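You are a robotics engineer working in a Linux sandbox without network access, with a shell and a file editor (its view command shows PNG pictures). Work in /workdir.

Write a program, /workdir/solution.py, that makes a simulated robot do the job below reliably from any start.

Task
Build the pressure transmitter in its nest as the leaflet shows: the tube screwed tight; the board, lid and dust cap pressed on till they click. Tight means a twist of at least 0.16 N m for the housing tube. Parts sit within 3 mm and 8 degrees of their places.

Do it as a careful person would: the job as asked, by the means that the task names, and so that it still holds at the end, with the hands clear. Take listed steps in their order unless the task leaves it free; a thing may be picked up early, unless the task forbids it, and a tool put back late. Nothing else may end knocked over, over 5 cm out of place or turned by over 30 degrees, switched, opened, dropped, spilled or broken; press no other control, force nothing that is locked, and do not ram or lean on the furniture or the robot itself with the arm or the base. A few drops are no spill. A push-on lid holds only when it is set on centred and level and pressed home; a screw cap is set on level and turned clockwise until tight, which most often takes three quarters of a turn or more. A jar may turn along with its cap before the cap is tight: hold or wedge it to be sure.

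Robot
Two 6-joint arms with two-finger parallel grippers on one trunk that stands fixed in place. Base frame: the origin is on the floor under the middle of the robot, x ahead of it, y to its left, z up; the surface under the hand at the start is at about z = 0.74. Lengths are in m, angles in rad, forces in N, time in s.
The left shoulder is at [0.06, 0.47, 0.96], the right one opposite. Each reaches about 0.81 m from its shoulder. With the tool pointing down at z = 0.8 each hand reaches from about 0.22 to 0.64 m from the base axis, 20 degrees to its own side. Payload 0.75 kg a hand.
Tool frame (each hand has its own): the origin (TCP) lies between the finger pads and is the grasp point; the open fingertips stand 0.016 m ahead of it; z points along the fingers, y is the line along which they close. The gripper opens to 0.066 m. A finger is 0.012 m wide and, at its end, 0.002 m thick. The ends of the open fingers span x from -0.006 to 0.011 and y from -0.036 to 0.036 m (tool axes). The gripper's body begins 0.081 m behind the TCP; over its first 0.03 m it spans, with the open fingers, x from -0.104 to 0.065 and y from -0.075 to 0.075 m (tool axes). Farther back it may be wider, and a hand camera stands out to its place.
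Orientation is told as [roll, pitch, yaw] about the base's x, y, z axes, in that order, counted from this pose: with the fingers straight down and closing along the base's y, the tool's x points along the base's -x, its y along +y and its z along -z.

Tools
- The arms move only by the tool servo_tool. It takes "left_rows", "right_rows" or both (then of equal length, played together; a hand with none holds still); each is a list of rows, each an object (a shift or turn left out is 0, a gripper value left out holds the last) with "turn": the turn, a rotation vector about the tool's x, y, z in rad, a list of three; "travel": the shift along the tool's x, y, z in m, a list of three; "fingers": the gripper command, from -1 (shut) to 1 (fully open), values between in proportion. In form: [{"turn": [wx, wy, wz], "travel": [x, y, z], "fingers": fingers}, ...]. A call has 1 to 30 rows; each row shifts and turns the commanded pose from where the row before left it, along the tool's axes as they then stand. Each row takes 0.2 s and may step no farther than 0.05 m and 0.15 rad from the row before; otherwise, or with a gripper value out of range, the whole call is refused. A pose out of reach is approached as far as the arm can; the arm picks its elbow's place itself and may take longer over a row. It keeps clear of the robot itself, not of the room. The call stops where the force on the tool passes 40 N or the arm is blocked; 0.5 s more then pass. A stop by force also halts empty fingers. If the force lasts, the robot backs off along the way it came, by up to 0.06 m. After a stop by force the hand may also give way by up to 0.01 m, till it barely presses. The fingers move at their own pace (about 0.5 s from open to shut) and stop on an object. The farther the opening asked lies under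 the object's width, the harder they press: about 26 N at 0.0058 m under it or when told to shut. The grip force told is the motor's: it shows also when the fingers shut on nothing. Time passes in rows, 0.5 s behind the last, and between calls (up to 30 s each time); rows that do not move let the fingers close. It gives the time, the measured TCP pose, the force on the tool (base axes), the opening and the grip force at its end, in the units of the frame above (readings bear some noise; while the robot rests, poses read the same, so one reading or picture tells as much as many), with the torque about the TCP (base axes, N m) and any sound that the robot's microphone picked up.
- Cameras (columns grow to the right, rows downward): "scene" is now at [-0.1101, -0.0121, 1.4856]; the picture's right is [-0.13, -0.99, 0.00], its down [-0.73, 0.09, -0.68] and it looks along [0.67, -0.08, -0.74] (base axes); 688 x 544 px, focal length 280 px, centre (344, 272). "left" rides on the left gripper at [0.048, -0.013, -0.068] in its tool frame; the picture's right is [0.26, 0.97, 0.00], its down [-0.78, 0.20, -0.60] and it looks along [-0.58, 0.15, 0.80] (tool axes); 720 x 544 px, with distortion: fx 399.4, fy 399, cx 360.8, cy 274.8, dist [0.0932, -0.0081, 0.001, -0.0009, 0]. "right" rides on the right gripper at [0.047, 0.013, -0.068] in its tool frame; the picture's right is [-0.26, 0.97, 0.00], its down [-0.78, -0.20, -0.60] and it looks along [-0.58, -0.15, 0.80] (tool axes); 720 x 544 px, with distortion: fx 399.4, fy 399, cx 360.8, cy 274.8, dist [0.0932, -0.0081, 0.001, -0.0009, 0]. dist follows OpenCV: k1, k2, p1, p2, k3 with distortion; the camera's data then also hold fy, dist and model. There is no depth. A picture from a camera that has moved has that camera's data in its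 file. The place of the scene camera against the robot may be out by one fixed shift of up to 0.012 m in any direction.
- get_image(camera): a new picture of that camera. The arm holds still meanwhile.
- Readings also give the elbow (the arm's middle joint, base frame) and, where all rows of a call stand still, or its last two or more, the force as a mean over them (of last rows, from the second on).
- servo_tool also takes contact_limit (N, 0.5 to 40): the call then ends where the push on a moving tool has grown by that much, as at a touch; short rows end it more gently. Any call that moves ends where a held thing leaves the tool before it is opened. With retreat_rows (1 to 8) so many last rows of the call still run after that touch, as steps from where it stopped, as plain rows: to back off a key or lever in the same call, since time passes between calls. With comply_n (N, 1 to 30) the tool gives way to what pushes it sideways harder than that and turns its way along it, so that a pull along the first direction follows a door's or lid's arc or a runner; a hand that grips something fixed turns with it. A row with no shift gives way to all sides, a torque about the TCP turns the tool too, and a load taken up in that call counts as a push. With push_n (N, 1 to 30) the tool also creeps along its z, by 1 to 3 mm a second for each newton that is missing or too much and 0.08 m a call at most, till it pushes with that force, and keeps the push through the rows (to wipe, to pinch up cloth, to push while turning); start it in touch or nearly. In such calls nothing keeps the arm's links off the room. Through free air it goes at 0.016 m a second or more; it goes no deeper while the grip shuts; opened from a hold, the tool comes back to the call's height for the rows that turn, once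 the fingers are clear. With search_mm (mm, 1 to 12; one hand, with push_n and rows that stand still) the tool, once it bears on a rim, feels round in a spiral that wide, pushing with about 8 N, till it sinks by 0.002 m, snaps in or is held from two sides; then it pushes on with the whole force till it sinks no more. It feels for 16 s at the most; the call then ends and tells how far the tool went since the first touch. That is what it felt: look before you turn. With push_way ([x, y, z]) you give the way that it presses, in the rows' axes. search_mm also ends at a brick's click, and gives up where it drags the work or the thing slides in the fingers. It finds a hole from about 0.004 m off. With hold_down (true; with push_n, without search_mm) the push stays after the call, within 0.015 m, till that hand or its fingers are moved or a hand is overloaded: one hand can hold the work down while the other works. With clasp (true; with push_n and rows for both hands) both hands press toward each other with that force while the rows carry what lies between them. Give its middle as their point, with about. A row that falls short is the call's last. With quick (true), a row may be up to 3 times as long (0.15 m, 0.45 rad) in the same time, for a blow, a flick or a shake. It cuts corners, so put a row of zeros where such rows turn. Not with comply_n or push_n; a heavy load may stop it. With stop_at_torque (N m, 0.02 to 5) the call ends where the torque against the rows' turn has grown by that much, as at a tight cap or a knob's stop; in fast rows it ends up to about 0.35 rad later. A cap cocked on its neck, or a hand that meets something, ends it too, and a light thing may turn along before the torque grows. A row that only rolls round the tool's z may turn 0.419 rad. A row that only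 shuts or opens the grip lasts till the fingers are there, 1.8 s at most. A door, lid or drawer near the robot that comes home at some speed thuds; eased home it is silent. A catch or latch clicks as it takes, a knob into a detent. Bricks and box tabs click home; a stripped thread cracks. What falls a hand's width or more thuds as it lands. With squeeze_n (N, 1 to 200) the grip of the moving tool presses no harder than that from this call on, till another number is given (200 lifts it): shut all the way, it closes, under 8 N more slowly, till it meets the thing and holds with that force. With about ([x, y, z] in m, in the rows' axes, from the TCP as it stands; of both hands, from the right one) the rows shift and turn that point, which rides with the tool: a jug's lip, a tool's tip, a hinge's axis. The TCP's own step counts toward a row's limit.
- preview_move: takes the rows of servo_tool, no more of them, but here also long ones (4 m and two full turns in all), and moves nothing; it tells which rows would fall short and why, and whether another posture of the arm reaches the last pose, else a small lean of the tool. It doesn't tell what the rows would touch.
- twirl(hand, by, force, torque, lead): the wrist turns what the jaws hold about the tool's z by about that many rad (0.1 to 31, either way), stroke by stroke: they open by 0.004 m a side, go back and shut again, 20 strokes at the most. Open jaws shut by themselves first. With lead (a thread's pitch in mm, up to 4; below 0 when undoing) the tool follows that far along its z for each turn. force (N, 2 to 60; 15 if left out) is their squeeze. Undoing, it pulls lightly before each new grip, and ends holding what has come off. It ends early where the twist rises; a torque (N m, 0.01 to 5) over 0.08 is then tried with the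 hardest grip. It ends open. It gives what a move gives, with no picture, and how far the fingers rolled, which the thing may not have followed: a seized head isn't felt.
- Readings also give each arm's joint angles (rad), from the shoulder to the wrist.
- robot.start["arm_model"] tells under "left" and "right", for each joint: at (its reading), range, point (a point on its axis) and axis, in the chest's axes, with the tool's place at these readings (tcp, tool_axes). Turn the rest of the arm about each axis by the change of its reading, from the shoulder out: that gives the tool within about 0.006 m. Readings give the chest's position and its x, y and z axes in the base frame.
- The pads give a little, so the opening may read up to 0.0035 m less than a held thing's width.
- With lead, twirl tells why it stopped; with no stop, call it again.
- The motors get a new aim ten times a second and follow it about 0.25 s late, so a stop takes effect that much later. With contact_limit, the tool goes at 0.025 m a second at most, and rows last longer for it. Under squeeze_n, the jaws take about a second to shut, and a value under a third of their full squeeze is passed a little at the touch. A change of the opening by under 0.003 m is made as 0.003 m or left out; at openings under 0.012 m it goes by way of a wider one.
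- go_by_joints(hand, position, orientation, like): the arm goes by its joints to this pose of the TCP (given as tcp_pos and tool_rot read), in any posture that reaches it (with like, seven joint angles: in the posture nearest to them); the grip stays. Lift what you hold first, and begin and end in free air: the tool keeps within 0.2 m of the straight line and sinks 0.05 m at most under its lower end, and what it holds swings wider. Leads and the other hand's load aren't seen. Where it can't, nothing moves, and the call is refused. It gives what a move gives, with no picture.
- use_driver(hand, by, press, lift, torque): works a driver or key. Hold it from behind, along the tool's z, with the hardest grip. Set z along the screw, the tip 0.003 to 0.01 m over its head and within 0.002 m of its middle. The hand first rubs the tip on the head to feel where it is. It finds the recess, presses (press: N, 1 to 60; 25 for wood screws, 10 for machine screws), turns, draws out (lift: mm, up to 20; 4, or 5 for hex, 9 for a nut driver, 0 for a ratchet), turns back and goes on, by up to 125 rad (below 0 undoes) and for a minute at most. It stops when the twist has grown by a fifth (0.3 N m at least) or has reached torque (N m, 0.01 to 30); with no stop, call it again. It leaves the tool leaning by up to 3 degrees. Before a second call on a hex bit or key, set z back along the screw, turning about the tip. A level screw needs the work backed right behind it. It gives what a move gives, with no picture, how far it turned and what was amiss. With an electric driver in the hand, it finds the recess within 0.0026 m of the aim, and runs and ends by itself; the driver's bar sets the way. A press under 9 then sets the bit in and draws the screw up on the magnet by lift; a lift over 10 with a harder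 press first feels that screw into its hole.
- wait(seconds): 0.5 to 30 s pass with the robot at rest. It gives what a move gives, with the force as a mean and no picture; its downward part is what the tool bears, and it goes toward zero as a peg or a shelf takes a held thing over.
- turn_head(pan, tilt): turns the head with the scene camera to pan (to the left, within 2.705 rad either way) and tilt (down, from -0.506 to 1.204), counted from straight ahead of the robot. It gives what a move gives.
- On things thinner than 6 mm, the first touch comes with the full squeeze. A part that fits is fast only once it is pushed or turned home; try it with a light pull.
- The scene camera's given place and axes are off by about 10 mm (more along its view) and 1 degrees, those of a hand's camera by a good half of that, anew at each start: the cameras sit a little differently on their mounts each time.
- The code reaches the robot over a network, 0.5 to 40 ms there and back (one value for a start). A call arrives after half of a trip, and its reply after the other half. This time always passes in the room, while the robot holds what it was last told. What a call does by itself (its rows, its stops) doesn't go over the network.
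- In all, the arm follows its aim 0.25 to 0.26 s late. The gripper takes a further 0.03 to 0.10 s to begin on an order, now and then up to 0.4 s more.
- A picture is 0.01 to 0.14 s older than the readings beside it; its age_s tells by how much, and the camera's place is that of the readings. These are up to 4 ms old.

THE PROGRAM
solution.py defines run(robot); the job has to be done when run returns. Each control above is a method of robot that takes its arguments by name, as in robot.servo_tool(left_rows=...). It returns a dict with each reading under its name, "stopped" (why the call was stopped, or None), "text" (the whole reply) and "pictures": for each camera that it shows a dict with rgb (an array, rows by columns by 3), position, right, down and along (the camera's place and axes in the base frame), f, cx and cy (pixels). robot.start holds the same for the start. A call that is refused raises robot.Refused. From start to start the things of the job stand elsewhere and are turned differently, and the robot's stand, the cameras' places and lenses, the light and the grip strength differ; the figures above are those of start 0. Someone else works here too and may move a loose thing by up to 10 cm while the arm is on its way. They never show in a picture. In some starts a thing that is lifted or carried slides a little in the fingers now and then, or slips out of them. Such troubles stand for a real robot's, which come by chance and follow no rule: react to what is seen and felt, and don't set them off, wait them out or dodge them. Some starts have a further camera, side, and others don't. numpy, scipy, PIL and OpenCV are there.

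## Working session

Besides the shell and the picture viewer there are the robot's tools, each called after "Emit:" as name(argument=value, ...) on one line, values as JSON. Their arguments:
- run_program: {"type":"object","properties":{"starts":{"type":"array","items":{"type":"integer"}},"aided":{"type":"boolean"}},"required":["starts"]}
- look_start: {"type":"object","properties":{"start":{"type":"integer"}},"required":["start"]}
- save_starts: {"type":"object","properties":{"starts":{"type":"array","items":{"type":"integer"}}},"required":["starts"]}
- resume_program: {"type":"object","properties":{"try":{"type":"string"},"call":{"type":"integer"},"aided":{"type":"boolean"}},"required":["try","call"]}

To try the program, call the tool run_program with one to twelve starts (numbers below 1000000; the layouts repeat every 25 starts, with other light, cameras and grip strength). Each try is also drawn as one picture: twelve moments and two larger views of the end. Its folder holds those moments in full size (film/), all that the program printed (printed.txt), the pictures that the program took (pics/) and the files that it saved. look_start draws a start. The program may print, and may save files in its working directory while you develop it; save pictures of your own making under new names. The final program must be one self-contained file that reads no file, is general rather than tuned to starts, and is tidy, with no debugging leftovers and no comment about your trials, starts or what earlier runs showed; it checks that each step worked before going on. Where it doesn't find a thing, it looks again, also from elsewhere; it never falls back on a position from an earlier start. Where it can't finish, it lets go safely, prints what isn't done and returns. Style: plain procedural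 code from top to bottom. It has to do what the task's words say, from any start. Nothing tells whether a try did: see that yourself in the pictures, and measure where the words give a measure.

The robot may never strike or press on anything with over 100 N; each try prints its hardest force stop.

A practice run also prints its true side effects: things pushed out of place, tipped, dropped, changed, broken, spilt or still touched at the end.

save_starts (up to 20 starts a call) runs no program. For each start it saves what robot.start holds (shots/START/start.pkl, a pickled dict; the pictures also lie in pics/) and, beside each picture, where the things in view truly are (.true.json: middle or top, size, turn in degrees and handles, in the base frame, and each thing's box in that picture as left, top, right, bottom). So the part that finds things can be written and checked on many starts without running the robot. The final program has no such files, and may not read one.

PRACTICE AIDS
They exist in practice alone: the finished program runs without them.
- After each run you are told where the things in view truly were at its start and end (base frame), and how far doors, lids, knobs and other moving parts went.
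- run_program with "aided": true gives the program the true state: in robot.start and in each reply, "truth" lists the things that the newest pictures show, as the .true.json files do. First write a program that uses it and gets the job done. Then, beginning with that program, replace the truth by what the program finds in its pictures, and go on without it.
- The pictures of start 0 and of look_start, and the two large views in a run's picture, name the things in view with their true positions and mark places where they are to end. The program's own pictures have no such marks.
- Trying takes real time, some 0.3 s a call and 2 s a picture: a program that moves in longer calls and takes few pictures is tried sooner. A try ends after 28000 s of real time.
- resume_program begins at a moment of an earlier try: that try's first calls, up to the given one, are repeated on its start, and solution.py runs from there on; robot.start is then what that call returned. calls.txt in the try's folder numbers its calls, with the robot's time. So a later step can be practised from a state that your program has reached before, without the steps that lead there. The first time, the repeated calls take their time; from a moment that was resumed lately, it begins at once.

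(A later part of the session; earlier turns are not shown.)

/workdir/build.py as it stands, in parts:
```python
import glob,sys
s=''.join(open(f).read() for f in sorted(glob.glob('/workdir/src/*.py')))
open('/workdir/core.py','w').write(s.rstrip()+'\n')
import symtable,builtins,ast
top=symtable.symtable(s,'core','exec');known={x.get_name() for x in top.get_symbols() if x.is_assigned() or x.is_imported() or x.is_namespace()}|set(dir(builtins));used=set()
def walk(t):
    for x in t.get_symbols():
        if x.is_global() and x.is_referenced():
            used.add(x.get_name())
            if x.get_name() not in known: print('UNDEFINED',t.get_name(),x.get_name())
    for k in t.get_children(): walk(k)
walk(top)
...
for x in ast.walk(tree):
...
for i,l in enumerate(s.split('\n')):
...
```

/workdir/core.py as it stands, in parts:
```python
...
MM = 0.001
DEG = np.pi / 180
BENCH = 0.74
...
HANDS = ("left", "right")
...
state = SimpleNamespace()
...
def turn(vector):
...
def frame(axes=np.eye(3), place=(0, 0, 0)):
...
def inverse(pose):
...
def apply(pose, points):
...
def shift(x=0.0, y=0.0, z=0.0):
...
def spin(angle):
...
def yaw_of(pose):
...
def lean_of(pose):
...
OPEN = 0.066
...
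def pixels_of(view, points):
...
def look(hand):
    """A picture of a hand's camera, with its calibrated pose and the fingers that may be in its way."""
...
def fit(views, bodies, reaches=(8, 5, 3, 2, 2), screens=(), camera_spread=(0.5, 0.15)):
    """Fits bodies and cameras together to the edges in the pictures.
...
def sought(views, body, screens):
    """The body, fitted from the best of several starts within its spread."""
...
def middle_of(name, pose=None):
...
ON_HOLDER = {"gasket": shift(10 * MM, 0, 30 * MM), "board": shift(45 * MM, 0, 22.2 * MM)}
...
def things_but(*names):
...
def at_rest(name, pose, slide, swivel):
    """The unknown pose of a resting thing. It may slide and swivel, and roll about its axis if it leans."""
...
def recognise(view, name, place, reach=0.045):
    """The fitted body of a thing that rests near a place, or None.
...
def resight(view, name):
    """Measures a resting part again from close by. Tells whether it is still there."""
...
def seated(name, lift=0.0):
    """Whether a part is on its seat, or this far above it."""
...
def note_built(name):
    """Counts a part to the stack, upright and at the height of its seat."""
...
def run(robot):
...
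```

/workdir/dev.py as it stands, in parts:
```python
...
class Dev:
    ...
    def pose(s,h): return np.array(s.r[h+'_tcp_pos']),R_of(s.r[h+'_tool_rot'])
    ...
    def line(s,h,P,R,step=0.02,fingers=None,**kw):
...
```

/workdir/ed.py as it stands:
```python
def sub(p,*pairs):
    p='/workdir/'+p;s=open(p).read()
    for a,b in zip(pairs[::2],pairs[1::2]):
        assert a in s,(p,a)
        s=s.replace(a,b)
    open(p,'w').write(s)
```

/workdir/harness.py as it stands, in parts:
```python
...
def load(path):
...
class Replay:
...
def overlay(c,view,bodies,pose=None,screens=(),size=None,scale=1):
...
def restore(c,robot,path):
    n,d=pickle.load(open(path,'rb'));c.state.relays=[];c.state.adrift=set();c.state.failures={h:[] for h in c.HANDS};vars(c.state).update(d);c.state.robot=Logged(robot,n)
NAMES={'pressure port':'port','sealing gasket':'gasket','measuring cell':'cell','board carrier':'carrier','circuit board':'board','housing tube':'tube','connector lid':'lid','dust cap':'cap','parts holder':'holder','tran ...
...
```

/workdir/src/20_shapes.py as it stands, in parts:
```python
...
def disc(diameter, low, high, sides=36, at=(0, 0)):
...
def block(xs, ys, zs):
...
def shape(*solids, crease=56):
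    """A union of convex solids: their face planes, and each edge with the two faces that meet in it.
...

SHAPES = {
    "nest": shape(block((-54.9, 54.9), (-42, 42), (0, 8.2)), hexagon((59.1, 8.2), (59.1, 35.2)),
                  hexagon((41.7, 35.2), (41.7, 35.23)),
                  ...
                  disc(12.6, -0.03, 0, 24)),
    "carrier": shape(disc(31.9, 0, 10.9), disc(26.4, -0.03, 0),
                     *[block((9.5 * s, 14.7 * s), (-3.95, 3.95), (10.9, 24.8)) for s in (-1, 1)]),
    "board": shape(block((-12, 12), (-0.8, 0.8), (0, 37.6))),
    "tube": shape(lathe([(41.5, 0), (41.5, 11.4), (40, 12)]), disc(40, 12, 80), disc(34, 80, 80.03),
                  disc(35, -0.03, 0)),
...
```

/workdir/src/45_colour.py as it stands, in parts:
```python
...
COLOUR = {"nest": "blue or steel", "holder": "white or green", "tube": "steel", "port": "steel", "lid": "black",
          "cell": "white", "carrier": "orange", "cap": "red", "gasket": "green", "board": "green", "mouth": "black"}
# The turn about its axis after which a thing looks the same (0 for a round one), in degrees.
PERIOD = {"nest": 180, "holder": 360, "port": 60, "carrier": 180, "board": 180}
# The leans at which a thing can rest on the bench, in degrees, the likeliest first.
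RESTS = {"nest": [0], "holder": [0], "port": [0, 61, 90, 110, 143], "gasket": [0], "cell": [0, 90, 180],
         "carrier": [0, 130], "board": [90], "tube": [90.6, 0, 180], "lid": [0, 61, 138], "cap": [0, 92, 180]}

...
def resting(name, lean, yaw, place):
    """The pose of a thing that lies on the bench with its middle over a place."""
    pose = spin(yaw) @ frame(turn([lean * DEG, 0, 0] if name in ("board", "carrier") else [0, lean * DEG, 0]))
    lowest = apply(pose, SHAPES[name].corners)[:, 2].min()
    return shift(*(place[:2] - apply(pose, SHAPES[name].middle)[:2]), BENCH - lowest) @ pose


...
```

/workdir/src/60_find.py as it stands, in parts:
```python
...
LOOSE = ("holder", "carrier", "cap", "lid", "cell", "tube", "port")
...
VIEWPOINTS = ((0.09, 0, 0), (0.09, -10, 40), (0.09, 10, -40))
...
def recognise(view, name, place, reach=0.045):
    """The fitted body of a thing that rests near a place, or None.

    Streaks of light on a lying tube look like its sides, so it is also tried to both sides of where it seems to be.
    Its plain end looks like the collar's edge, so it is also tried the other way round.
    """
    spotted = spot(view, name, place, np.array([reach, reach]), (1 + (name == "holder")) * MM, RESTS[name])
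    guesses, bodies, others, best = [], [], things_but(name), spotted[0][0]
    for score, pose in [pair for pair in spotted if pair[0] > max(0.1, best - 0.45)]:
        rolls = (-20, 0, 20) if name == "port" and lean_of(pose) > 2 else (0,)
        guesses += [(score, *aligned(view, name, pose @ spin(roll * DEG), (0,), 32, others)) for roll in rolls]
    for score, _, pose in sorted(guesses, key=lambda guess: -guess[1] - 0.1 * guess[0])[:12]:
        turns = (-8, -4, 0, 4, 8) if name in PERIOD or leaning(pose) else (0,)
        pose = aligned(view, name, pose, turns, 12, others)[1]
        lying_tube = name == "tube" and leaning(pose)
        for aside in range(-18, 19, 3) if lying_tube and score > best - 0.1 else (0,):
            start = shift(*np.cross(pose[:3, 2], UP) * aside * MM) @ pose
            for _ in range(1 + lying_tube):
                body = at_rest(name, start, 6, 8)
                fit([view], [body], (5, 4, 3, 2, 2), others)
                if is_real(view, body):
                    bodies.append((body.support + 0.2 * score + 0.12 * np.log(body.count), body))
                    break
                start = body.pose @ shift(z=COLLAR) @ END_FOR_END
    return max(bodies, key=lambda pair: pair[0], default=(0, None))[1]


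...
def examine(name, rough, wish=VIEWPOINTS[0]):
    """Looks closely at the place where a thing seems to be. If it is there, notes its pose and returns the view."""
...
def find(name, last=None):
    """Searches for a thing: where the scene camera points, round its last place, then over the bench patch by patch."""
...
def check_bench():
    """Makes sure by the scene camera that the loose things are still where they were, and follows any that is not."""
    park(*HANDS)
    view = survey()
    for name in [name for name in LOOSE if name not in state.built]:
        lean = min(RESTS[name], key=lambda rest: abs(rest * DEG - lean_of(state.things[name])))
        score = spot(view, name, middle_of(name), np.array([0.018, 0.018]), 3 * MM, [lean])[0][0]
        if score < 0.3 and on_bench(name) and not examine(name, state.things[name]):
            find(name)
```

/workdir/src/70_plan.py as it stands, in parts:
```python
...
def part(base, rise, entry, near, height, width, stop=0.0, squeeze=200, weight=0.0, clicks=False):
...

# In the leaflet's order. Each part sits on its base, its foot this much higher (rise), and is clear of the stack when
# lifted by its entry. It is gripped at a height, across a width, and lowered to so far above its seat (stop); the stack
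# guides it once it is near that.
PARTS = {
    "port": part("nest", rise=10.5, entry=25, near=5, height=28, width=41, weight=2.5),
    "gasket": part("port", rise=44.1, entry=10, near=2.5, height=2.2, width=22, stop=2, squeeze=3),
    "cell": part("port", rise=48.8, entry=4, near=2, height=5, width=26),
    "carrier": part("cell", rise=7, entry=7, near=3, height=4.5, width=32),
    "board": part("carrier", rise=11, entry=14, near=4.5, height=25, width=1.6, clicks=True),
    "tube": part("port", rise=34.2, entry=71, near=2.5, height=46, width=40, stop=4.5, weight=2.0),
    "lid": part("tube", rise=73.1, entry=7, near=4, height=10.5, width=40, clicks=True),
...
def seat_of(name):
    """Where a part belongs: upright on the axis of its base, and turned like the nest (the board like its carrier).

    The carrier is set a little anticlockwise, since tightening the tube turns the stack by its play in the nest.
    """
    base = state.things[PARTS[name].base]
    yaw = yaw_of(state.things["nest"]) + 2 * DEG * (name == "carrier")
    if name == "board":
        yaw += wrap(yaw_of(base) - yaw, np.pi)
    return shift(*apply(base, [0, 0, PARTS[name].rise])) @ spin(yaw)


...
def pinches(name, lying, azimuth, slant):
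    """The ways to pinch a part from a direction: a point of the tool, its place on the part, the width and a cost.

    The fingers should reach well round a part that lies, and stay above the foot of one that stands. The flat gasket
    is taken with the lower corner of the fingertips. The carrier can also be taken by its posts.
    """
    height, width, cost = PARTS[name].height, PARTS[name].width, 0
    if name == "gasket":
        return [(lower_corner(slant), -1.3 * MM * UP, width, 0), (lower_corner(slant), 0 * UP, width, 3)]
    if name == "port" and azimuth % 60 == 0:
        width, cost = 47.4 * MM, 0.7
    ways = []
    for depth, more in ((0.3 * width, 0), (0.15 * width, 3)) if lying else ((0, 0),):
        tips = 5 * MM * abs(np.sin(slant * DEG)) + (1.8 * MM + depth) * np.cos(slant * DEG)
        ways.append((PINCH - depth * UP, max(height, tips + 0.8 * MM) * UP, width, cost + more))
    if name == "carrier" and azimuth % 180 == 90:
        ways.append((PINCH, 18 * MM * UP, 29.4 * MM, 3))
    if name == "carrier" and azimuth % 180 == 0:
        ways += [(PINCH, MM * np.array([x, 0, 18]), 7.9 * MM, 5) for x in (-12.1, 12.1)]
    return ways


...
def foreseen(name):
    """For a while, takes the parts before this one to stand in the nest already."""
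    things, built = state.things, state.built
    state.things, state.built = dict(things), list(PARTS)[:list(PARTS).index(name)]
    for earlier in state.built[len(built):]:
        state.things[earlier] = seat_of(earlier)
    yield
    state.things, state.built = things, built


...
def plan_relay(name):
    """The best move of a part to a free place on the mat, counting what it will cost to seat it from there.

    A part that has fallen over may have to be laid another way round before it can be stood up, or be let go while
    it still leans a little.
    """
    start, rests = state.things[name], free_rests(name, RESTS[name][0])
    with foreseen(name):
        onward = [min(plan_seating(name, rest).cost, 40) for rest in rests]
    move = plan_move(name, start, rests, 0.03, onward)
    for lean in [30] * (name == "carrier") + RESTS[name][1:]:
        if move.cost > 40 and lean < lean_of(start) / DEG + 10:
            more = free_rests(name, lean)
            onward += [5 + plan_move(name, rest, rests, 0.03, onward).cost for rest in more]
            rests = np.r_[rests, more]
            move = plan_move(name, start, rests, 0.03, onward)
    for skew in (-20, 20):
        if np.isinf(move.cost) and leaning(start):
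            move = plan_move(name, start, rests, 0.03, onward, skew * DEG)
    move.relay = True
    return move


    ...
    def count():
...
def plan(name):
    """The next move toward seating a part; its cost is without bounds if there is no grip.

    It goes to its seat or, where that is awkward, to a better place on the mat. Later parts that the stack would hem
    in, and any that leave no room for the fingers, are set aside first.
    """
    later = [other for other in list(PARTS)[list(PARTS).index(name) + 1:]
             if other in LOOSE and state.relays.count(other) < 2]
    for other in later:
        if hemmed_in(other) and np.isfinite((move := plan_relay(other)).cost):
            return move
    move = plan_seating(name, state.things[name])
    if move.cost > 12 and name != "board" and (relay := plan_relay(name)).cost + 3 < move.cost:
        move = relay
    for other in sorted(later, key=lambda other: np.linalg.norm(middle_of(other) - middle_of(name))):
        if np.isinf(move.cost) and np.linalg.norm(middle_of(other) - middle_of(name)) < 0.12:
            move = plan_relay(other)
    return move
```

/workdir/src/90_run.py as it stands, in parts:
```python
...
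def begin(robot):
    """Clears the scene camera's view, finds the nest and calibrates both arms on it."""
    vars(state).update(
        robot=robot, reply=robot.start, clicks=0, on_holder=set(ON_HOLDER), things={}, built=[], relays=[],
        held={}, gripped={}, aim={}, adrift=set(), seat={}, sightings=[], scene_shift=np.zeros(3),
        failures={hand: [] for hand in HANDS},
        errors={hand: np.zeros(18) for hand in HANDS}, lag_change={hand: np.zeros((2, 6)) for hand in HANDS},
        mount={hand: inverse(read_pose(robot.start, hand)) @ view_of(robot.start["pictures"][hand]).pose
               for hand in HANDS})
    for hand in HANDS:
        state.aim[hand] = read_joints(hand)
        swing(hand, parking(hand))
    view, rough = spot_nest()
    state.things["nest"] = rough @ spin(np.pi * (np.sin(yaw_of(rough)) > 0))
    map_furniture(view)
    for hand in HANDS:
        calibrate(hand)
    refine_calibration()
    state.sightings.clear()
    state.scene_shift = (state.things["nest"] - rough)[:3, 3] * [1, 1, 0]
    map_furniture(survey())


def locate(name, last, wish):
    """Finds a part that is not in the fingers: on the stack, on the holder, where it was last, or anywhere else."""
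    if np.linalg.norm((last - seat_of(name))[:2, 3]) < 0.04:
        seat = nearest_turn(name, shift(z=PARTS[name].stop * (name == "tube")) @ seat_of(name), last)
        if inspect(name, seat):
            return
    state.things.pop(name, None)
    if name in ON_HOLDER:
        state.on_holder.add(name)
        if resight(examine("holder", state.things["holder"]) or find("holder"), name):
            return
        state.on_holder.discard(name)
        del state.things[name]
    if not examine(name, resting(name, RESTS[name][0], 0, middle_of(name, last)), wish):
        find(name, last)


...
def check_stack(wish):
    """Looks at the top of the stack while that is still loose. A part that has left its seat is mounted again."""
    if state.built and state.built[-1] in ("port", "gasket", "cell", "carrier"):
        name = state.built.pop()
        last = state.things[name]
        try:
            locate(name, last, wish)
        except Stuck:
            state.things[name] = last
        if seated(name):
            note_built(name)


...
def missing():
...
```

```bash
cd /workdir && cat > t52.py <<'E'
import sys,json,pickle,core as c,harness as H,numpy as np,cv2
from core import *
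def P(n):
    d=json.load(open(f'v/p156/{n}.json'));d['rgb']=cv2.imread(f'v/p156/{n}.png')[...,::-1].copy();return d
n,d=pickle.load(open('runs/073_start156/ck_port.pkl','rb'));vars(state).update(d)
class R:
    def get_image(s,camera): return {'pictures':{camera:P(s.next)}}
state.robot=R();state.reply=dict(state.reply)
def L(n,w=OPEN):
    state.robot.next=n;state.reply['left_opening']=w;v=look('left');v.fingers=v.fingers[:2];return v
ims=[];so=c.sought
def s2(v,b,s):
    r=so(v,b,s);print('  sought',b.name,round(r.support,2),r.count,r.change*1000);ims.append(H.overlay(c,v[0],[(r.name,r.pose)],size=400));return r
c.sought=s2
ft=c.fit
def f2(v,b,*a,**k):
    r=ft(v,b,*a,**k)
    if sys._getframe(1).f_code.co_name!='sought': print('  fit',b[0].name,round(b[0].support,2),b[0].count,round(yaw_of(b[0].pose)/DEG))
    return r
c.fit=f2
def ex(n):
    v=L(n)
    for r in ON_HOLDER: state.things.pop(r,None)
    b=recognise(v,'holder',middle_of('holder'));print(n,'holder',b.support,b.count,yaw_of(b.pose)/DEG);state.things['holder']=b.pose
    ims.append(H.overlay(c,v,[('holder',b.pose)],size=400))
    for r in ON_HOLDER: state.things[r]=b.pose@ON_HOLDER[r]
    return v
ex('059_left');print(resight(L('143_left',0.058),'gasket'));print(resight(ex('147_left'),'gasket'))
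cv2.imwrite('v/a.png',np.hstack(ims))
E
python3 t52.py
```

```text
  fit holder 0.88 565 -73
  fit holder 0.63 573 107
  fit holder 0.33 572 -81
  fit holder 0.37 567 -70
  fit holder 0.24 640 112
  fit holder 0.22 578 -98
  fit holder 0.18 531 98
  fit holder 0.19 396 -115
  fit holder 0.28 588 -54
  fit holder 0.21 393 -127
  fit holder 0.22 521 -163
  fit holder 0.19 475 -145
059_left holder 0.879646017699115 565 -72.67815875273762
  sought holder 0.92 482 [-0.32 -0.54 -0.61 -0.67  0.75  2.03]
  fit gasket 1.0 61 -73
True
  fit holder 0.6 581 -73
  fit holder 0.64 591 107
  fit holder 0.33 592 -81
  fit holder 0.37 579 -69
  fit holder 0.22 651 112
  fit holder 0.2 550 97
  fit holder 0.18 428 -127
  fit holder 0.3 595 -54
  fit holder 0.25 604 -97
  fit holder 0.21 429 -127
  fit holder 0.24 567 -163
  fit holder 0.17 492 -142
147_left holder 0.6429780033840947 591 107.30111242392708
  sought holder 0.75 479 [-0.08  0.1  -0.82 -0.42  0.14 -0.48]
  fit gasket 0.15 47 107
False
```

View /workdir/v/a.png

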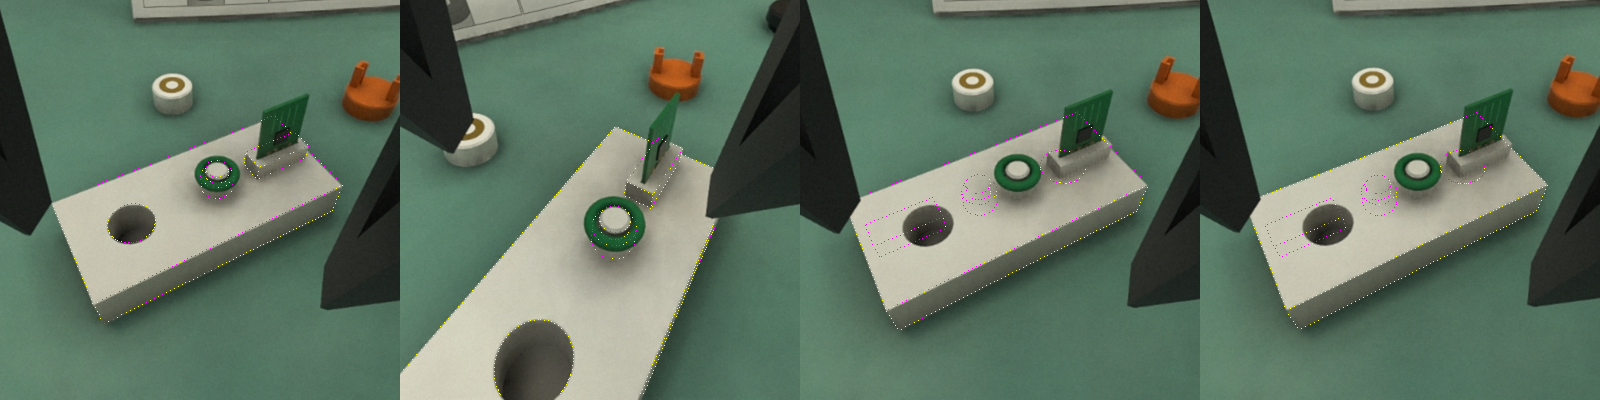

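```bash
cd /workdir && nproc; ls runs/*/replies.pkl | wc -l; cat > t53.py <<'E'
import sys,pickle,core as c,harness as H,numpy as np,cv2,time
from core import *
r=H.Replay(f'runs/{sys.argv[1]}/replies.pkl');rec=c.recognise;out=[]
def a(view,n,place,*k):
    out.append((n,view,place,dict(state.things),state.furniture))
    return rec(view,n,place,*k)
c.recognise=a
def stop(*a): raise SystemExit
c.mount=stop
try: c.run(r)
except SystemExit as e: pass
for o in out:
    if hasattr(o[1],'masks'): del o[1].masks
pickle.dump(out,open(f'v/stock_{sys.argv[1]}.pkl','wb'))
E
ls -d runs/070* runs/073* | xargs -n1 basename | OMP_NUM_THREADS=1 xargs -P4 -n1 python3 t53.py
cat >> t52.py <<'E'
out=[]
for n in ('059_left','147_left','150_left'):
    out.append(('holder',L(n),middle_of('holder'),{k:v for k,v in state.things.items() if k not in ON_HOLDER},state.furniture))
pickle.dump(out,open('v/stock_071_156.pkl','wb'))
E
python3 t52.py >/dev/null
cat > t54.py <<'E'
import sys,glob,pickle,core as c,numpy as np,time
from core import *
ir=c.is_real
for f in sorted(glob.glob('v/stock_*.pkl')):
    for n,view,place,things,fur in pickle.load(open(f,'rb')):
        if n!='holder': continue
        state.things,state.furniture=things,fur;tried=[]
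        c.is_real=lambda v,b:(tried.append(b),ir(v,b))[1]
        b=c.recognise(view,n,place);s=''
        for t in sorted(tried,key=lambda t:-t.support)[:2]:
            t0=time.time();p=sought([view],at_rest(n,t.pose,2,2),things_but(n));t0=time.time()-t0
            u=at_rest(n,t.pose,2,2);fit([view],[u],(3,2,2,2),things_but(n))
            s+=f' | yaw {yaw_of(t.pose)/DEG:4.0f} {t.support:.2f} sought {p.support:.2f} refit {u.support:.2f} dz {(u.pose[2,3]-BENCH)*1000:.1f}'
        print(f[8:-4],s,round(t0,2))
E
python3 t54.py
```

```text
2
66
070_start137  | yaw  -64 0.90 sought 0.90 refit 0.90 dz -2.1 | yaw  116 0.66 sought 0.67 refit 0.66 dz -2.1 0.22
070_start138  | yaw -114 0.87 sought 0.86 refit 0.86 dz -0.6 | yaw -114 0.85 sought 0.86 refit 0.86 dz -0.6 0.15
070_start139  | yaw  -98 0.86 sought 0.86 refit 0.86 dz -1.4 | yaw   82 0.61 sought 0.61 refit 0.61 dz -1.4 0.17
070_start140  | yaw  -88 0.88 sought 0.89 refit 0.89 dz -1.5 | yaw   92 0.62 sought 0.63 refit 0.62 dz -1.5 0.17
070_start141  | yaw  -83 0.91 sought 0.91 refit 0.91 dz -1.5 | yaw  -82 0.90 sought 0.91 refit 0.90 dz -1.5 0.17
070_start142  | yaw  -90 0.87 sought 0.88 refit 0.87 dz -2.4 | yaw   90 0.61 sought 0.61 refit 0.61 dz -2.4 0.16
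070_start143  | yaw  -83 0.88 sought 0.87 refit 0.86 dz -0.1 | yaw  -83 0.87 sought 0.87 refit 0.87 dz -0.1 0.16
070_start144  | yaw  -68 0.91 sought 0.92 refit 0.91 dz -2.0 | yaw  -68 0.78 sought 0.92 refit 0.91 dz -1.9 0.16
070_start145  | yaw  -64 0.86 sought 0.87 refit 0.86 dz -1.1 | yaw  116 0.63 sought 0.63 refit 0.63 dz -1.1 0.18
070_start146  | yaw  -57 0.87 sought 0.88 refit 0.88 dz -1.6 | yaw  -56 0.68 sought 0.88 refit 0.87 dz -1.6 0.2
070_start147  | yaw  -68 0.87 sought 0.89 refit 0.87 dz -1.5 | yaw  -68 0.82 sought 0.89 refit 0.89 dz -1.6 0.17
070_start148  | yaw  -76 0.88 sought 0.89 refit 0.89 dz -1.8 | yaw  104 0.64 sought 0.63 refit 0.64 dz -1.9 0.17
071_156  | yaw  -73 0.71 sought 0.89 refit 0.88 dz -2.6 | yaw  107 0.60 sought 0.63 refit 0.63 dz -2.5 0.16
071_156  | yaw  107 0.64 sought 0.65 refit 0.65 dz -2.4 | yaw  -74 0.52 sought 0.86 refit 0.86 dz -2.3 0.17
071_156  | yaw  -74 0.63 sought 0.84 refit 0.82 dz -2.5 | yaw  108 0.62 sought 0.64 refit 0.63 dz -2.4 0.17
073_start156  | yaw  -73 0.89 sought 0.90 refit 0.89 dz -2.4 | yaw  107 0.63 sought 0.63 refit 0.64 dz -2.5 0.16
073_start158  | yaw  -64 0.92 sought 0.93 refit 0.93 dz -2.0 | yaw  -64 0.92 sought 0.93 refit 0.93 dz -2.0 0.17
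```

```bash
cd /workdir && cp core.py core_071.py && cat > t55.py <<'E'
import sys,pickle,core_071 as c,harness as H,numpy as np
r=H.Replay(f'runs/{sys.argv[1]}/replies.pkl');ft=c.fit;keep=[]
def f(v,b,*a,**k):
    x=ft(v,b,*a,**k)
    if sys._getframe(1).f_code.co_name=='fit_stack' and a[0][0]==3:
        print(sys._getframe(2).f_code.co_name,b[0].name,b[1].name,round(b[1].support,2),b[1].count,sys.argv[1],r.i,flush=True)
        if b[0].name=='board' and sys._getframe(2).f_code.co_name=='inspect': pickle.dump(([type(w)(**{**vars(w),'pose':cam.pose}) for w,cam in zip(v,x)],{m.name:m.pose for m in b}),open(f'v/unit_{sys.argv[1]}.pkl','wb'))
        if b[0].name=='tube' and sys._getframe(2).f_code.co_name=='inspect': raise SystemExit
    return x
c.fit=f
try: c.run(r)
except SystemExit as e: print(e,file=sys.stderr)
E
ls -d runs/070* runs/073* | xargs -n1 basename | OMP_NUM_THREADS=1 timeout 560 xargs -P2 -n1 python3 t55.py > v/top.txt; python3 - <<'E'
import collections,numpy as np
d=collections.defaultdict(list)
for l in open('/workdir/v/top.txt'):
    w=l.split()
    if len(w)>4: d[tuple(w[:3])].append((float(w[3]),int(w[4])))
for k,v in sorted(d.items()): v=np.array(v);print(k,len(v),'sup',np.sort(v[:,0])[:4],np.median(v[:,0]),'count',v[:,1].min(),np.median(v[:,1]))
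E
```

```text
('gauge', 'board', 'port') 23 sup [0.6  0.71 0.71 0.74] 0.81 count 155.0 325.0
('gauge', 'carrier', 'port') 23 sup [0.39 0.44 0.76 0.77] 0.81 count 365.0 532.0
('gauge', 'cell', 'port') 26 sup [0.62 0.64 0.67 0.67] 0.78 count 392.0 612.5
('gauge', 'gasket', 'port') 24 sup [0.49 0.54 0.67 0.69] 0.74 count 529.0 721.5
('gauge', 'port', 'nest') 22 sup [0.61 0.63 0.64 0.66] 0.705 count 895.0 1118.5
('gauge', 'tube', 'port') 24 sup [0.63 0.64 0.65 0.7 ] 0.8 count 70.0 194.0
('inspect', 'board', 'port') 11 sup [0.73 0.75 0.77 0.78] 0.8 count 359.0 401.0
('inspect', 'carrier', 'port') 11 sup [0.69 0.72 0.73 0.76] 0.78 count 359.0 387.0
('inspect', 'cell', 'port') 11 sup [0.73 0.74 0.74 0.74] 0.77 count 362.0 384.0
('inspect', 'gasket', 'port') 12 sup [0.67 0.71 0.71 0.72] 0.745 count 457.0 475.5
('inspect', 'port', 'nest') 11 sup [0.64 0.67 0.67 0.68] 0.69 count 1150.0 1185.0
('inspect', 'tube', 'port') 11 sup [0.75 0.77 0.78 0.8 ] 0.83 count 170.0 183.0
```

```bash
cd /workdir && sed -i 's/b\[1\]/b[-2]/g' t55.py && (ls -d runs/070* runs/073* | xargs -n1 basename | OMP_NUM_THREADS=1 nohup xargs -P1 -n1 python3 t55.py > v/top.txt 2>/dev/null &) ; cat > t56.py <<'E'
import glob,pickle,core as c,numpy as np,cv2
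from core import *
ims=[]
for f in sorted(glob.glob('v/unit_*.pkl'))[:3]:
    views,poses=pickle.load(open(f,'rb'))
    for v in views:
        x,z=np.meshgrid(np.arange(-14,14,.125),np.arange(40,-2,-.125))
        px=pixels_of(v,apply(poses['board'],np.dstack([x,0*x-0.8,z])*MM)).astype(np.float32)
        im=cv2.remap(v.rgb[...,::-1].copy(),px,None,cv2.INTER_CUBIC);im=np.clip(im*1.6,0,255).astype(np.uint8)
        for k in range(0,41,5): cv2.line(im,(0,(40-k)*8),(12,(40-k)*8),(0,255,255));cv2.putText(im,str(k),(14,(40-k)*8+4),0,.35,(0,255,255))
        for k in range(-10,11,5): cv2.line(im,((14+k)*8,325),((14+k)*8,336),(0,255,255))
        ims.append(im);e=apply(inverse(poses['board']),v.pose[:3,3])-[0,0,.015];print((e/-e[1]).round(2))
cv2.imwrite('v/a.png',np.hstack(ims))
E
python3 t56.py
```

```text
[-1.69 -1.    0.75]
[ 0.77 -1.    0.41]
[-0.83 -1.    0.39]
[ 1.47 -1.    0.66]
[-0.71 -1.    0.44]
[ 0.72 -1.    0.2 ]
```

View /workdir/v/a.png

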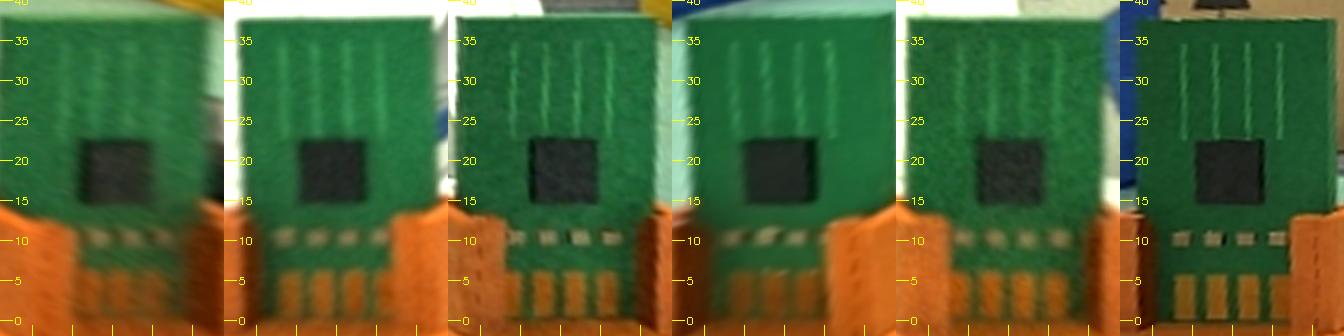

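```bash
cd /workdir && grep -n 'list(PARTS)\|in PARTS\|"carrier"\|LOOSE' src/*.py | cut -c1-200; python3 - <<'E'
from ed import sub
sub('src/20_shapes.py',
'''SHAPES = {
''','''CARRIER = [disc(31.9, 0, 10.9), disc(26.4, -0.03, 0),
           *[block((9.5 * s, 14.7 * s), (-3.95, 3.95), (10.9, 24.8)) for s in (-1, 1)]]
SHAPES = {
''',
'''    "carrier": shape(disc(31.9, 0, 10.9), disc(26.4, -0.03, 0),
                     *[block((9.5 * s, 14.7 * s), (-3.95, 3.95), (10.9, 24.8)) for s in (-1, 1)]),
    "board": shape(block((-12, 12), (-0.8, 0.8), (0, 37.6))),
''','''    "carrier": shape(*CARRIER),
    "board": shape(block((-12, 12), (-0.8, 0.8), (0, 37.6))),
    "loaded carrier": shape(*CARRIER, block((-12, 12), (-0.8, 0.8), (11, 48.6)),
                            block((-4, 4), (-1.8, -0.8), (26, 34))),
''')
sub('src/45_colour.py',
'''          "cell": "white", "carrier": "orange", "cap": "red", "gasket": "green", "board": "green", "mouth": "black"}''',
'''          "cell": "white", "carrier": "orange", "loaded carrier": "orange or green", "cap": "red", "gasket": "green",
          "board": "green", "mouth": "black"}''',
'''"carrier": 180, "board": 180}''','''"carrier": 180, "loaded carrier": 360, "board": 180}''',
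'''         "carrier": [0, 130], "board": [90], "tube": [90.6, 0, 180], "lid": [0, 61, 138], "cap": [0, 92, 180]}''',
'''         "carrier": [0, 130], "loaded carrier": [0, 112, -112], "board": [90], "tube": [90.6, 0, 180],
         "lid": [0, 61, 138], "cap": [0, 92, 180]}''',
'''    pose = spin(yaw) @ frame(turn([lean * DEG, 0, 0] if name in ("board", "carrier") else [0, lean * DEG, 0]))''',
'''    pose = spin(yaw) @ frame(turn([lean * DEG, 0, 0] if name == "board" or "carrier" in name else [0, lean * DEG, 0]))''')
sub('src/60_find.py',
'''fit([view], [body], (5, 4, 3, 2, 2), others)''','''fit([view], [body], (5, 4, 3, 2, 2) if lying_tube else (5, 5, 4, 3, 3, 2, 2, 2, 2), others)''',
'''    for name in [name for name in LOOSE if name not in state.built]:''','''    for name in ["holder"] + [name for name in missing() if name not in ON_HOLDER]:''')
sub('src/70_plan.py',
'''# In the leaflet's order. Each part sits on its base, its foot this much higher (rise), and is clear of the stack when
# lifted by its entry. It is gripped at a height, across a width, and lowered to so far above its seat (stop); the stack
# guides it once it is near that.
''','''LEAFLET = ("port", "gasket", "cell", "carrier", "board", "tube", "lid", "cap")
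# Each part sits on its base, its foot this much higher (rise), and is clear of the stack when lifted by its entry. It
# is gripped at a height, across a width, and lowered to so far above its seat (stop); the stack guides it once it is
# near that. The loaded carrier is the carrier with the board clicked in.
''',
'''    "tube": part("port", rise=34.2''','''    "loaded carrier": part("cell", rise=7, entry=7, near=3, height=4.5, width=32),
    "tube": part("port", rise=34.2''',
'''2 * DEG * (name == "carrier")''','''2 * DEG * ("carrier" in name)''',
'''    if name == "carrier" and azimuth % 180 == 90:''','''    if "carrier" in name and azimuth % 180 == 90:''',
'''    if name == "carrier" and azimuth % 180 == 0:''','''    if "carrier" in name and azimuth % 180 == 0:''',
'''dict(things), list(PARTS)[:list(PARTS).index(name)]''','''dict(things), state.steps[:state.steps.index(name)]''',
'''[30] * (name == "carrier")''','''[30] * ("carrier" in name)''',
'''    later = [other for other in list(PARTS)[list(PARTS).index(name) + 1:]
             if other in LOOSE and state.relays.count(other) < 2]''',
'''    later = [other for other in state.steps[state.steps.index(name) + 1:]
             if other not in ON_HOLDER and state.relays.count(other) < 2]''')
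sub('src/90_run.py',
'''        failures={hand: [] for hand in HANDS},
''','''        steps=list(LEAFLET), failures={hand: [] for hand in HANDS},
''',
'''        if resight(examine("holder", state.things["holder"]) or find("holder"), name):
            return
''','''        for viewpoint in VIEWPOINTS:
            if resight(examine("holder", state.things["holder"], viewpoint) or find("holder"), name):
                return
''',
'''    """Looks at the top of the stack while that is still loose. A part that has left its seat is mounted again."""
    if state.built and state.built[-1] in ("port", "gasket", "cell", "carrier"):
        name = state.built.pop()
        last = state.things[name]
        try:
            locate(name, last, wish)
        except Stuck:
            state.things[name] = last
        if seated(name):
            note_built(name)
''','''    """Looks at the stack from the top down while no tube holds it. Parts that have left it are to be mounted again.

    A board that has clicked stays in its carrier, so the two count as one part.
    """
    if state.built[-1:] == ["board"]:
        del state.things["carrier"]
        state.things["loaded carrier"] = state.things.pop("board") @ shift(z=-PARTS["board"].rise)
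        for names in (state.steps, state.built):
            names[names.index("carrier"):names.index("board") + 1] = ["loaded carrier"]
    while state.built and "tube" not in state.built:
        name = state.built.pop()
        locate(name, state.things[name], wish)
        if seated(name):
            return note_built(name)
''')
E
python3 build.py; python3 t54.py | cut -c1-130; cat t44.py
```

```text
src/20_shapes.py:60:    "carrier": shape(disc(31.9, 0, 10.9), disc(26.4, -0.03, 0),
src/45_colour.py:5:          "cell": "white", "carrier": "orange", "cap": "red", "gasket": "green", "board": "green", "mouth": "black"}
src/45_colour.py:7:PERIOD = {"nest": 180, "holder": 360, "port": 60, "carrier": 180, "board": 180}
src/45_colour.py:10:         "carrier": [0, 130], "board": [90], "tube": [90.6, 0, 180], "lid": [0, 61, 138], "cap": [0, 92, 180]}
src/45_colour.py:37:    pose = spin(yaw) @ frame(turn([lean * DEG, 0, 0] if name in ("board", "carrier") else [0, lean * DEG, 0]))
src/60_find.py:4:LOOSE = ("holder", "carrier", "cap", "lid", "cell", "tube", "port")
src/60_find.py:166:    for name in LOOSE:
src/60_find.py:169:    for name in sorted(LOOSE, key=lambda n: (n != "holder", -middle_of(n)[1] if n in state.things else 9)):
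src/60_find.py:178:    for name in [name for name in LOOSE if name not in state.built]:
src/70_plan.py:16:    "carrier": part("cell", rise=7, entry=7, near=3, height=4.5, width=32),
src/70_plan.py:17:    "board": part("carrier", rise=11, entry=14, near=4.5, height=25, width=1.6, clicks=True),
src/70_plan.py:32:    yaw = yaw_of(state.things["nest"]) + 2 * DEG * (name == "carrier")
src/70_plan.py:64:    if name == "carrier" and azimuth % 180 == 90:
src/70_plan.py:66:    if name == "carrier" and azimuth % 180 == 0:
src/70_plan.py:156:    state.things, state.built = dict(things), list(PARTS)[:list(PARTS).index(name)]
src/70_plan.py:177:    for lean in [30] * (name == "carrier") + RESTS[name][1:]:
src/70_plan.py:207:    later = [other for other in list(PARTS)[list(PARTS).index(name) + 1:]
src/70_plan.py:208:             if other in LOOSE and state.relays.count(other) < 2]
src/90_run.py:82:    if state.built and state.built[-1] in ("port", "gasket", "cell", "carrier"):
src/90_run.py:117:    return [name for name in PARTS if name not in state.built]
070_start137  | yaw  -64 0.90 sought 0.90 refit 0.90 dz -2.1 | yaw  -64 0.90 sought 0.90 refit 0.90 dz -2.1 0.33
070_start138  | yaw -114 0.86 sought 0.86 refit 0.86 dz -0.6 | yaw -114 0.86 sought 0.86 refit 0.86 dz -0.6 0.22
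070_start139  | yaw  -98 0.86 sought 0.86 refit 0.86 dz -1.4 | yaw  -98 0.85 sought 0.86 refit 0.86 dz -1.4 0.37
070_start140  | yaw  -88 0.89 sought 0.89 refit 0.89 dz -1.5 | yaw   92 0.63 sought 0.63 refit 0.62 dz -1.5 0.28
070_start141  | yaw  -83 0.91 sought 0.91 refit 0.90 dz -1.5 | yaw  -83 0.91 sought 0.91 refit 0.90 dz -1.5 0.4
070_start142  | yaw  -90 0.87 sought 0.87 refit 0.87 dz -2.4 | yaw   90 0.62 sought 0.61 refit 0.61 dz -2.4 0.34
070_start143  | yaw  -83 0.88 sought 0.87 refit 0.87 dz -0.1 | yaw  -83 0.88 sought 0.87 refit 0.86 dz -0.1 0.63
070_start144  | yaw  -68 0.91 sought 0.91 refit 0.91 dz -2.0 | yaw  -68 0.91 sought 0.91 refit 0.91 dz -2.0 0.78
070_start145  | yaw  -64 0.86 sought 0.87 refit 0.86 dz -1.1 | yaw  -64 0.86 sought 0.87 refit 0.86 dz -1.1 0.67
070_start146  | yaw  -57 0.87 sought 0.88 refit 0.87 dz -1.6 | yaw  -57 0.87 sought 0.88 refit 0.88 dz -1.6 0.85
070_start147  | yaw  -68 0.88 sought 0.89 refit 0.87 dz -1.5 | yaw  -68 0.88 sought 0.89 refit 0.87 dz -1.5 0.64
070_start148  | yaw  -76 0.88 sought 0.89 refit 0.89 dz -1.8 | yaw  104 0.64 sought 0.63 refit 0.63 dz -1.9 0.6
071_156  | yaw  -73 0.88 sought 0.88 refit 0.88 dz -2.6 | yaw  107 0.62 sought 0.64 refit 0.63 dz -2.6 0.6
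071_156  | yaw  -73 0.85 sought 0.86 refit 0.86 dz -2.4 | yaw  107 0.63 sought 0.66 refit 0.66 dz -2.4 0.58
071_156  | yaw  -73 0.82 sought 0.83 refit 0.82 dz -2.6 | yaw  107 0.63 sought 0.63 refit 0.63 dz -2.5 0.69
073_start156  | yaw  -73 0.88 sought 0.90 refit 0.89 dz -2.4 | yaw  107 0.64 sought 0.64 refit 0.63 dz -2.5 0.53
073_start158  | yaw  -64 0.92 sought 0.93 refit 0.93 dz -2.0 | yaw  -64 0.92 sought 0.93 refit 0.93 dz -2.0 0.46
import glob,json,cv2,numpy as np,core as c,pickle,harness as H,sys
from core import *
np.set_printoptions(precision=3,suppress=True,linewidth=200)
def revive(d):
    v=view_of(dict(rgb=d['rgb'],right=[1,0,0],down=[0,1,0],along=[0,0,1],position=[0,0,0],f=1,cx=0,cy=0));vars(v).update(d);return v
def data():
    for f in sorted(glob.glob('runs/*/tubeviews.pkl')):
        views,things,state.furniture,truth=pickle.load(open(f,'rb'));state.things=things;t=truth['tube']
        rough=things.pop('tube');true=resting('tube',90.6,t['yaw']*DEG,middle_of('tube',rough))
        if rough[:3,2]@true[:3,2]<0: true=shift(*-0.0117*true[:3,2])@true
        for i,d in enumerate(views): yield f.split('/')[1]+f':{i}',revive(d),true
if __name__=='__main__':
  REV=about(np.array([0,0,0.04]),frame(turn([np.pi,0,0])))
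  for tag,v,true in data():
    b=sought([v],at_rest('tube',true,2,2),things_but('tube'))
    r=recognise(v,'tube',middle_of('tube',true))
    ok='none' if r is None else 'ok' if r.pose[:3,2]@true[:3,2]>0.98 and np.linalg.norm(middle_of('tube',r.pose)-middle_of('tube',true))<0.007 else 'WRONG'


    print(tag,ok,end="; ")
```

```bash
cd /workdir && python3 - <<'E'
from ed import sub
sub('src/90_run.py','for name in PARTS if name not in state.built','for name in state.steps if name not in state.built')
sub('harness.py','c.state.relays=[];','c.state.steps=list(c.LEAFLET);c.state.relays=[];')
E
python3 build.py; cat > t57.py <<'E'
import glob,pickle,core as c,core_071 as o,numpy as np,collections
d=collections.defaultdict(list)
for f in sorted(glob.glob('v/stock_07[03]*.pkl')):
    for n,view,place,things,fur in pickle.load(open(f,'rb')):
        if n in('holder','tube'): continue
        r=[]
        for m in (o,c): m.state.things,m.state.furniture=things,fur;r.append(m.recognise(view,n,place))
        if None in r: print(f,n,[b and round(b.support,2) for b in r]);continue
        d[n].append((r[0].support,r[1].support,np.linalg.norm(c.middle_of(n,r[0].pose)-c.middle_of(n,r[1].pose))*1000,abs(c.lean_of(r[0].pose)-c.lean_of(r[1].pose))/c.DEG))
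for n,v in d.items(): v=np.array(v);print(n,len(v),'min sup',v[:,:2].min(0).round(2),'max diff',v[:,2:].max(0).round(1))
E
OMP_NUM_THREADS=1 timeout 570 python3 t57.py
```

```text
v/stock_070_start141.pkl port [None, None]
port 14 min sup [0.67 0.67] max diff [0.3 0.1]
cell 14 min sup [0.98 0.98] max diff [0. 0.]
carrier 14 min sup [0.83 0.83] max diff [0.6 0.1]
lid 14 min sup [0.94 0.94] max diff [0. 0.]
cap 14 min sup [0.94 0.94] max diff [0. 0.]
```

```bash
cd /workdir && for i in $(seq 55); do pgrep -f t55.py >/dev/null || break; sleep 10; done; cat > t58.py <<'E'
import collections,numpy as np
d=collections.defaultdict(list)
for l in open('/workdir/v/top.txt'):
    w=l.split()
    if len(w)>4: d[tuple(w[:3])].append((float(w[3]),int(w[4])))
for k,v in sorted(d.items()): print(k,len(v),'lowest',sorted(v)[:4],'median',np.median(v,0))
E
python3 t58.py
```

```text
('gauge', 'board', 'carrier') 14 lowest [(0.6, 477), (0.61, 437), (0.64, 407), (0.65, 422)] median [  0.695 445.5  ]
('gauge', 'carrier', 'cell') 16 lowest [(0.73, 126), (0.75, 97), (0.77, 116), (0.77, 167)] median [  0.905 157.5  ]
('gauge', 'cell', 'gasket') 20 lowest [(0.71, 38), (0.75, 65), (0.76, 74), (0.82, 73)] median [ 0.92 73.  ]
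('gauge', 'gasket', 'port') 17 lowest [(0.49, 550), (0.54, 529), (0.69, 706), (0.7, 724)] median [  0.75 719.  ]
('gauge', 'port', 'port') 16 lowest [(0.7, 902), (0.7, 904), (0.71, 846), (0.71, 978)] median [7.400e-01 9.515e+02]
('gauge', 'tube', 'board') 15 lowest [(0.0, 0), (0.65, 26), (0.67, 39), (0.7, 66)] median [ 0.9 43. ]
('inspect', 'board', 'carrier') 7 lowest [(0.52, 338), (0.78, 332), (0.8, 316), (0.84, 319)] median [  0.84 324.  ]
('inspect', 'carrier', 'cell') 8 lowest [(0.73, 56), (0.85, 53), (0.94, 53), (0.96, 51)] median [ 0.97 53.  ]
('inspect', 'cell', 'gasket') 8 lowest [(0.65, 43), (0.7, 43), (0.8, 41), (0.82, 40)] median [ 0.87 42.5 ]
('inspect', 'gasket', 'port') 9 lowest [(0.67, 467), (0.71, 465), (0.71, 500), (0.72, 474)] median [  0.73 474.  ]
('inspect', 'port', 'port') 8 lowest [(0.73, 530), (0.74, 481), (0.76, 471), (0.76, 486)] median [  0.77 483.5 ]
('inspect', 'tube', 'board') 7 lowest [(0.0, 0), (0.0, 0), (0.0, 0), (0.0, 0)] median [0. 0.]
```

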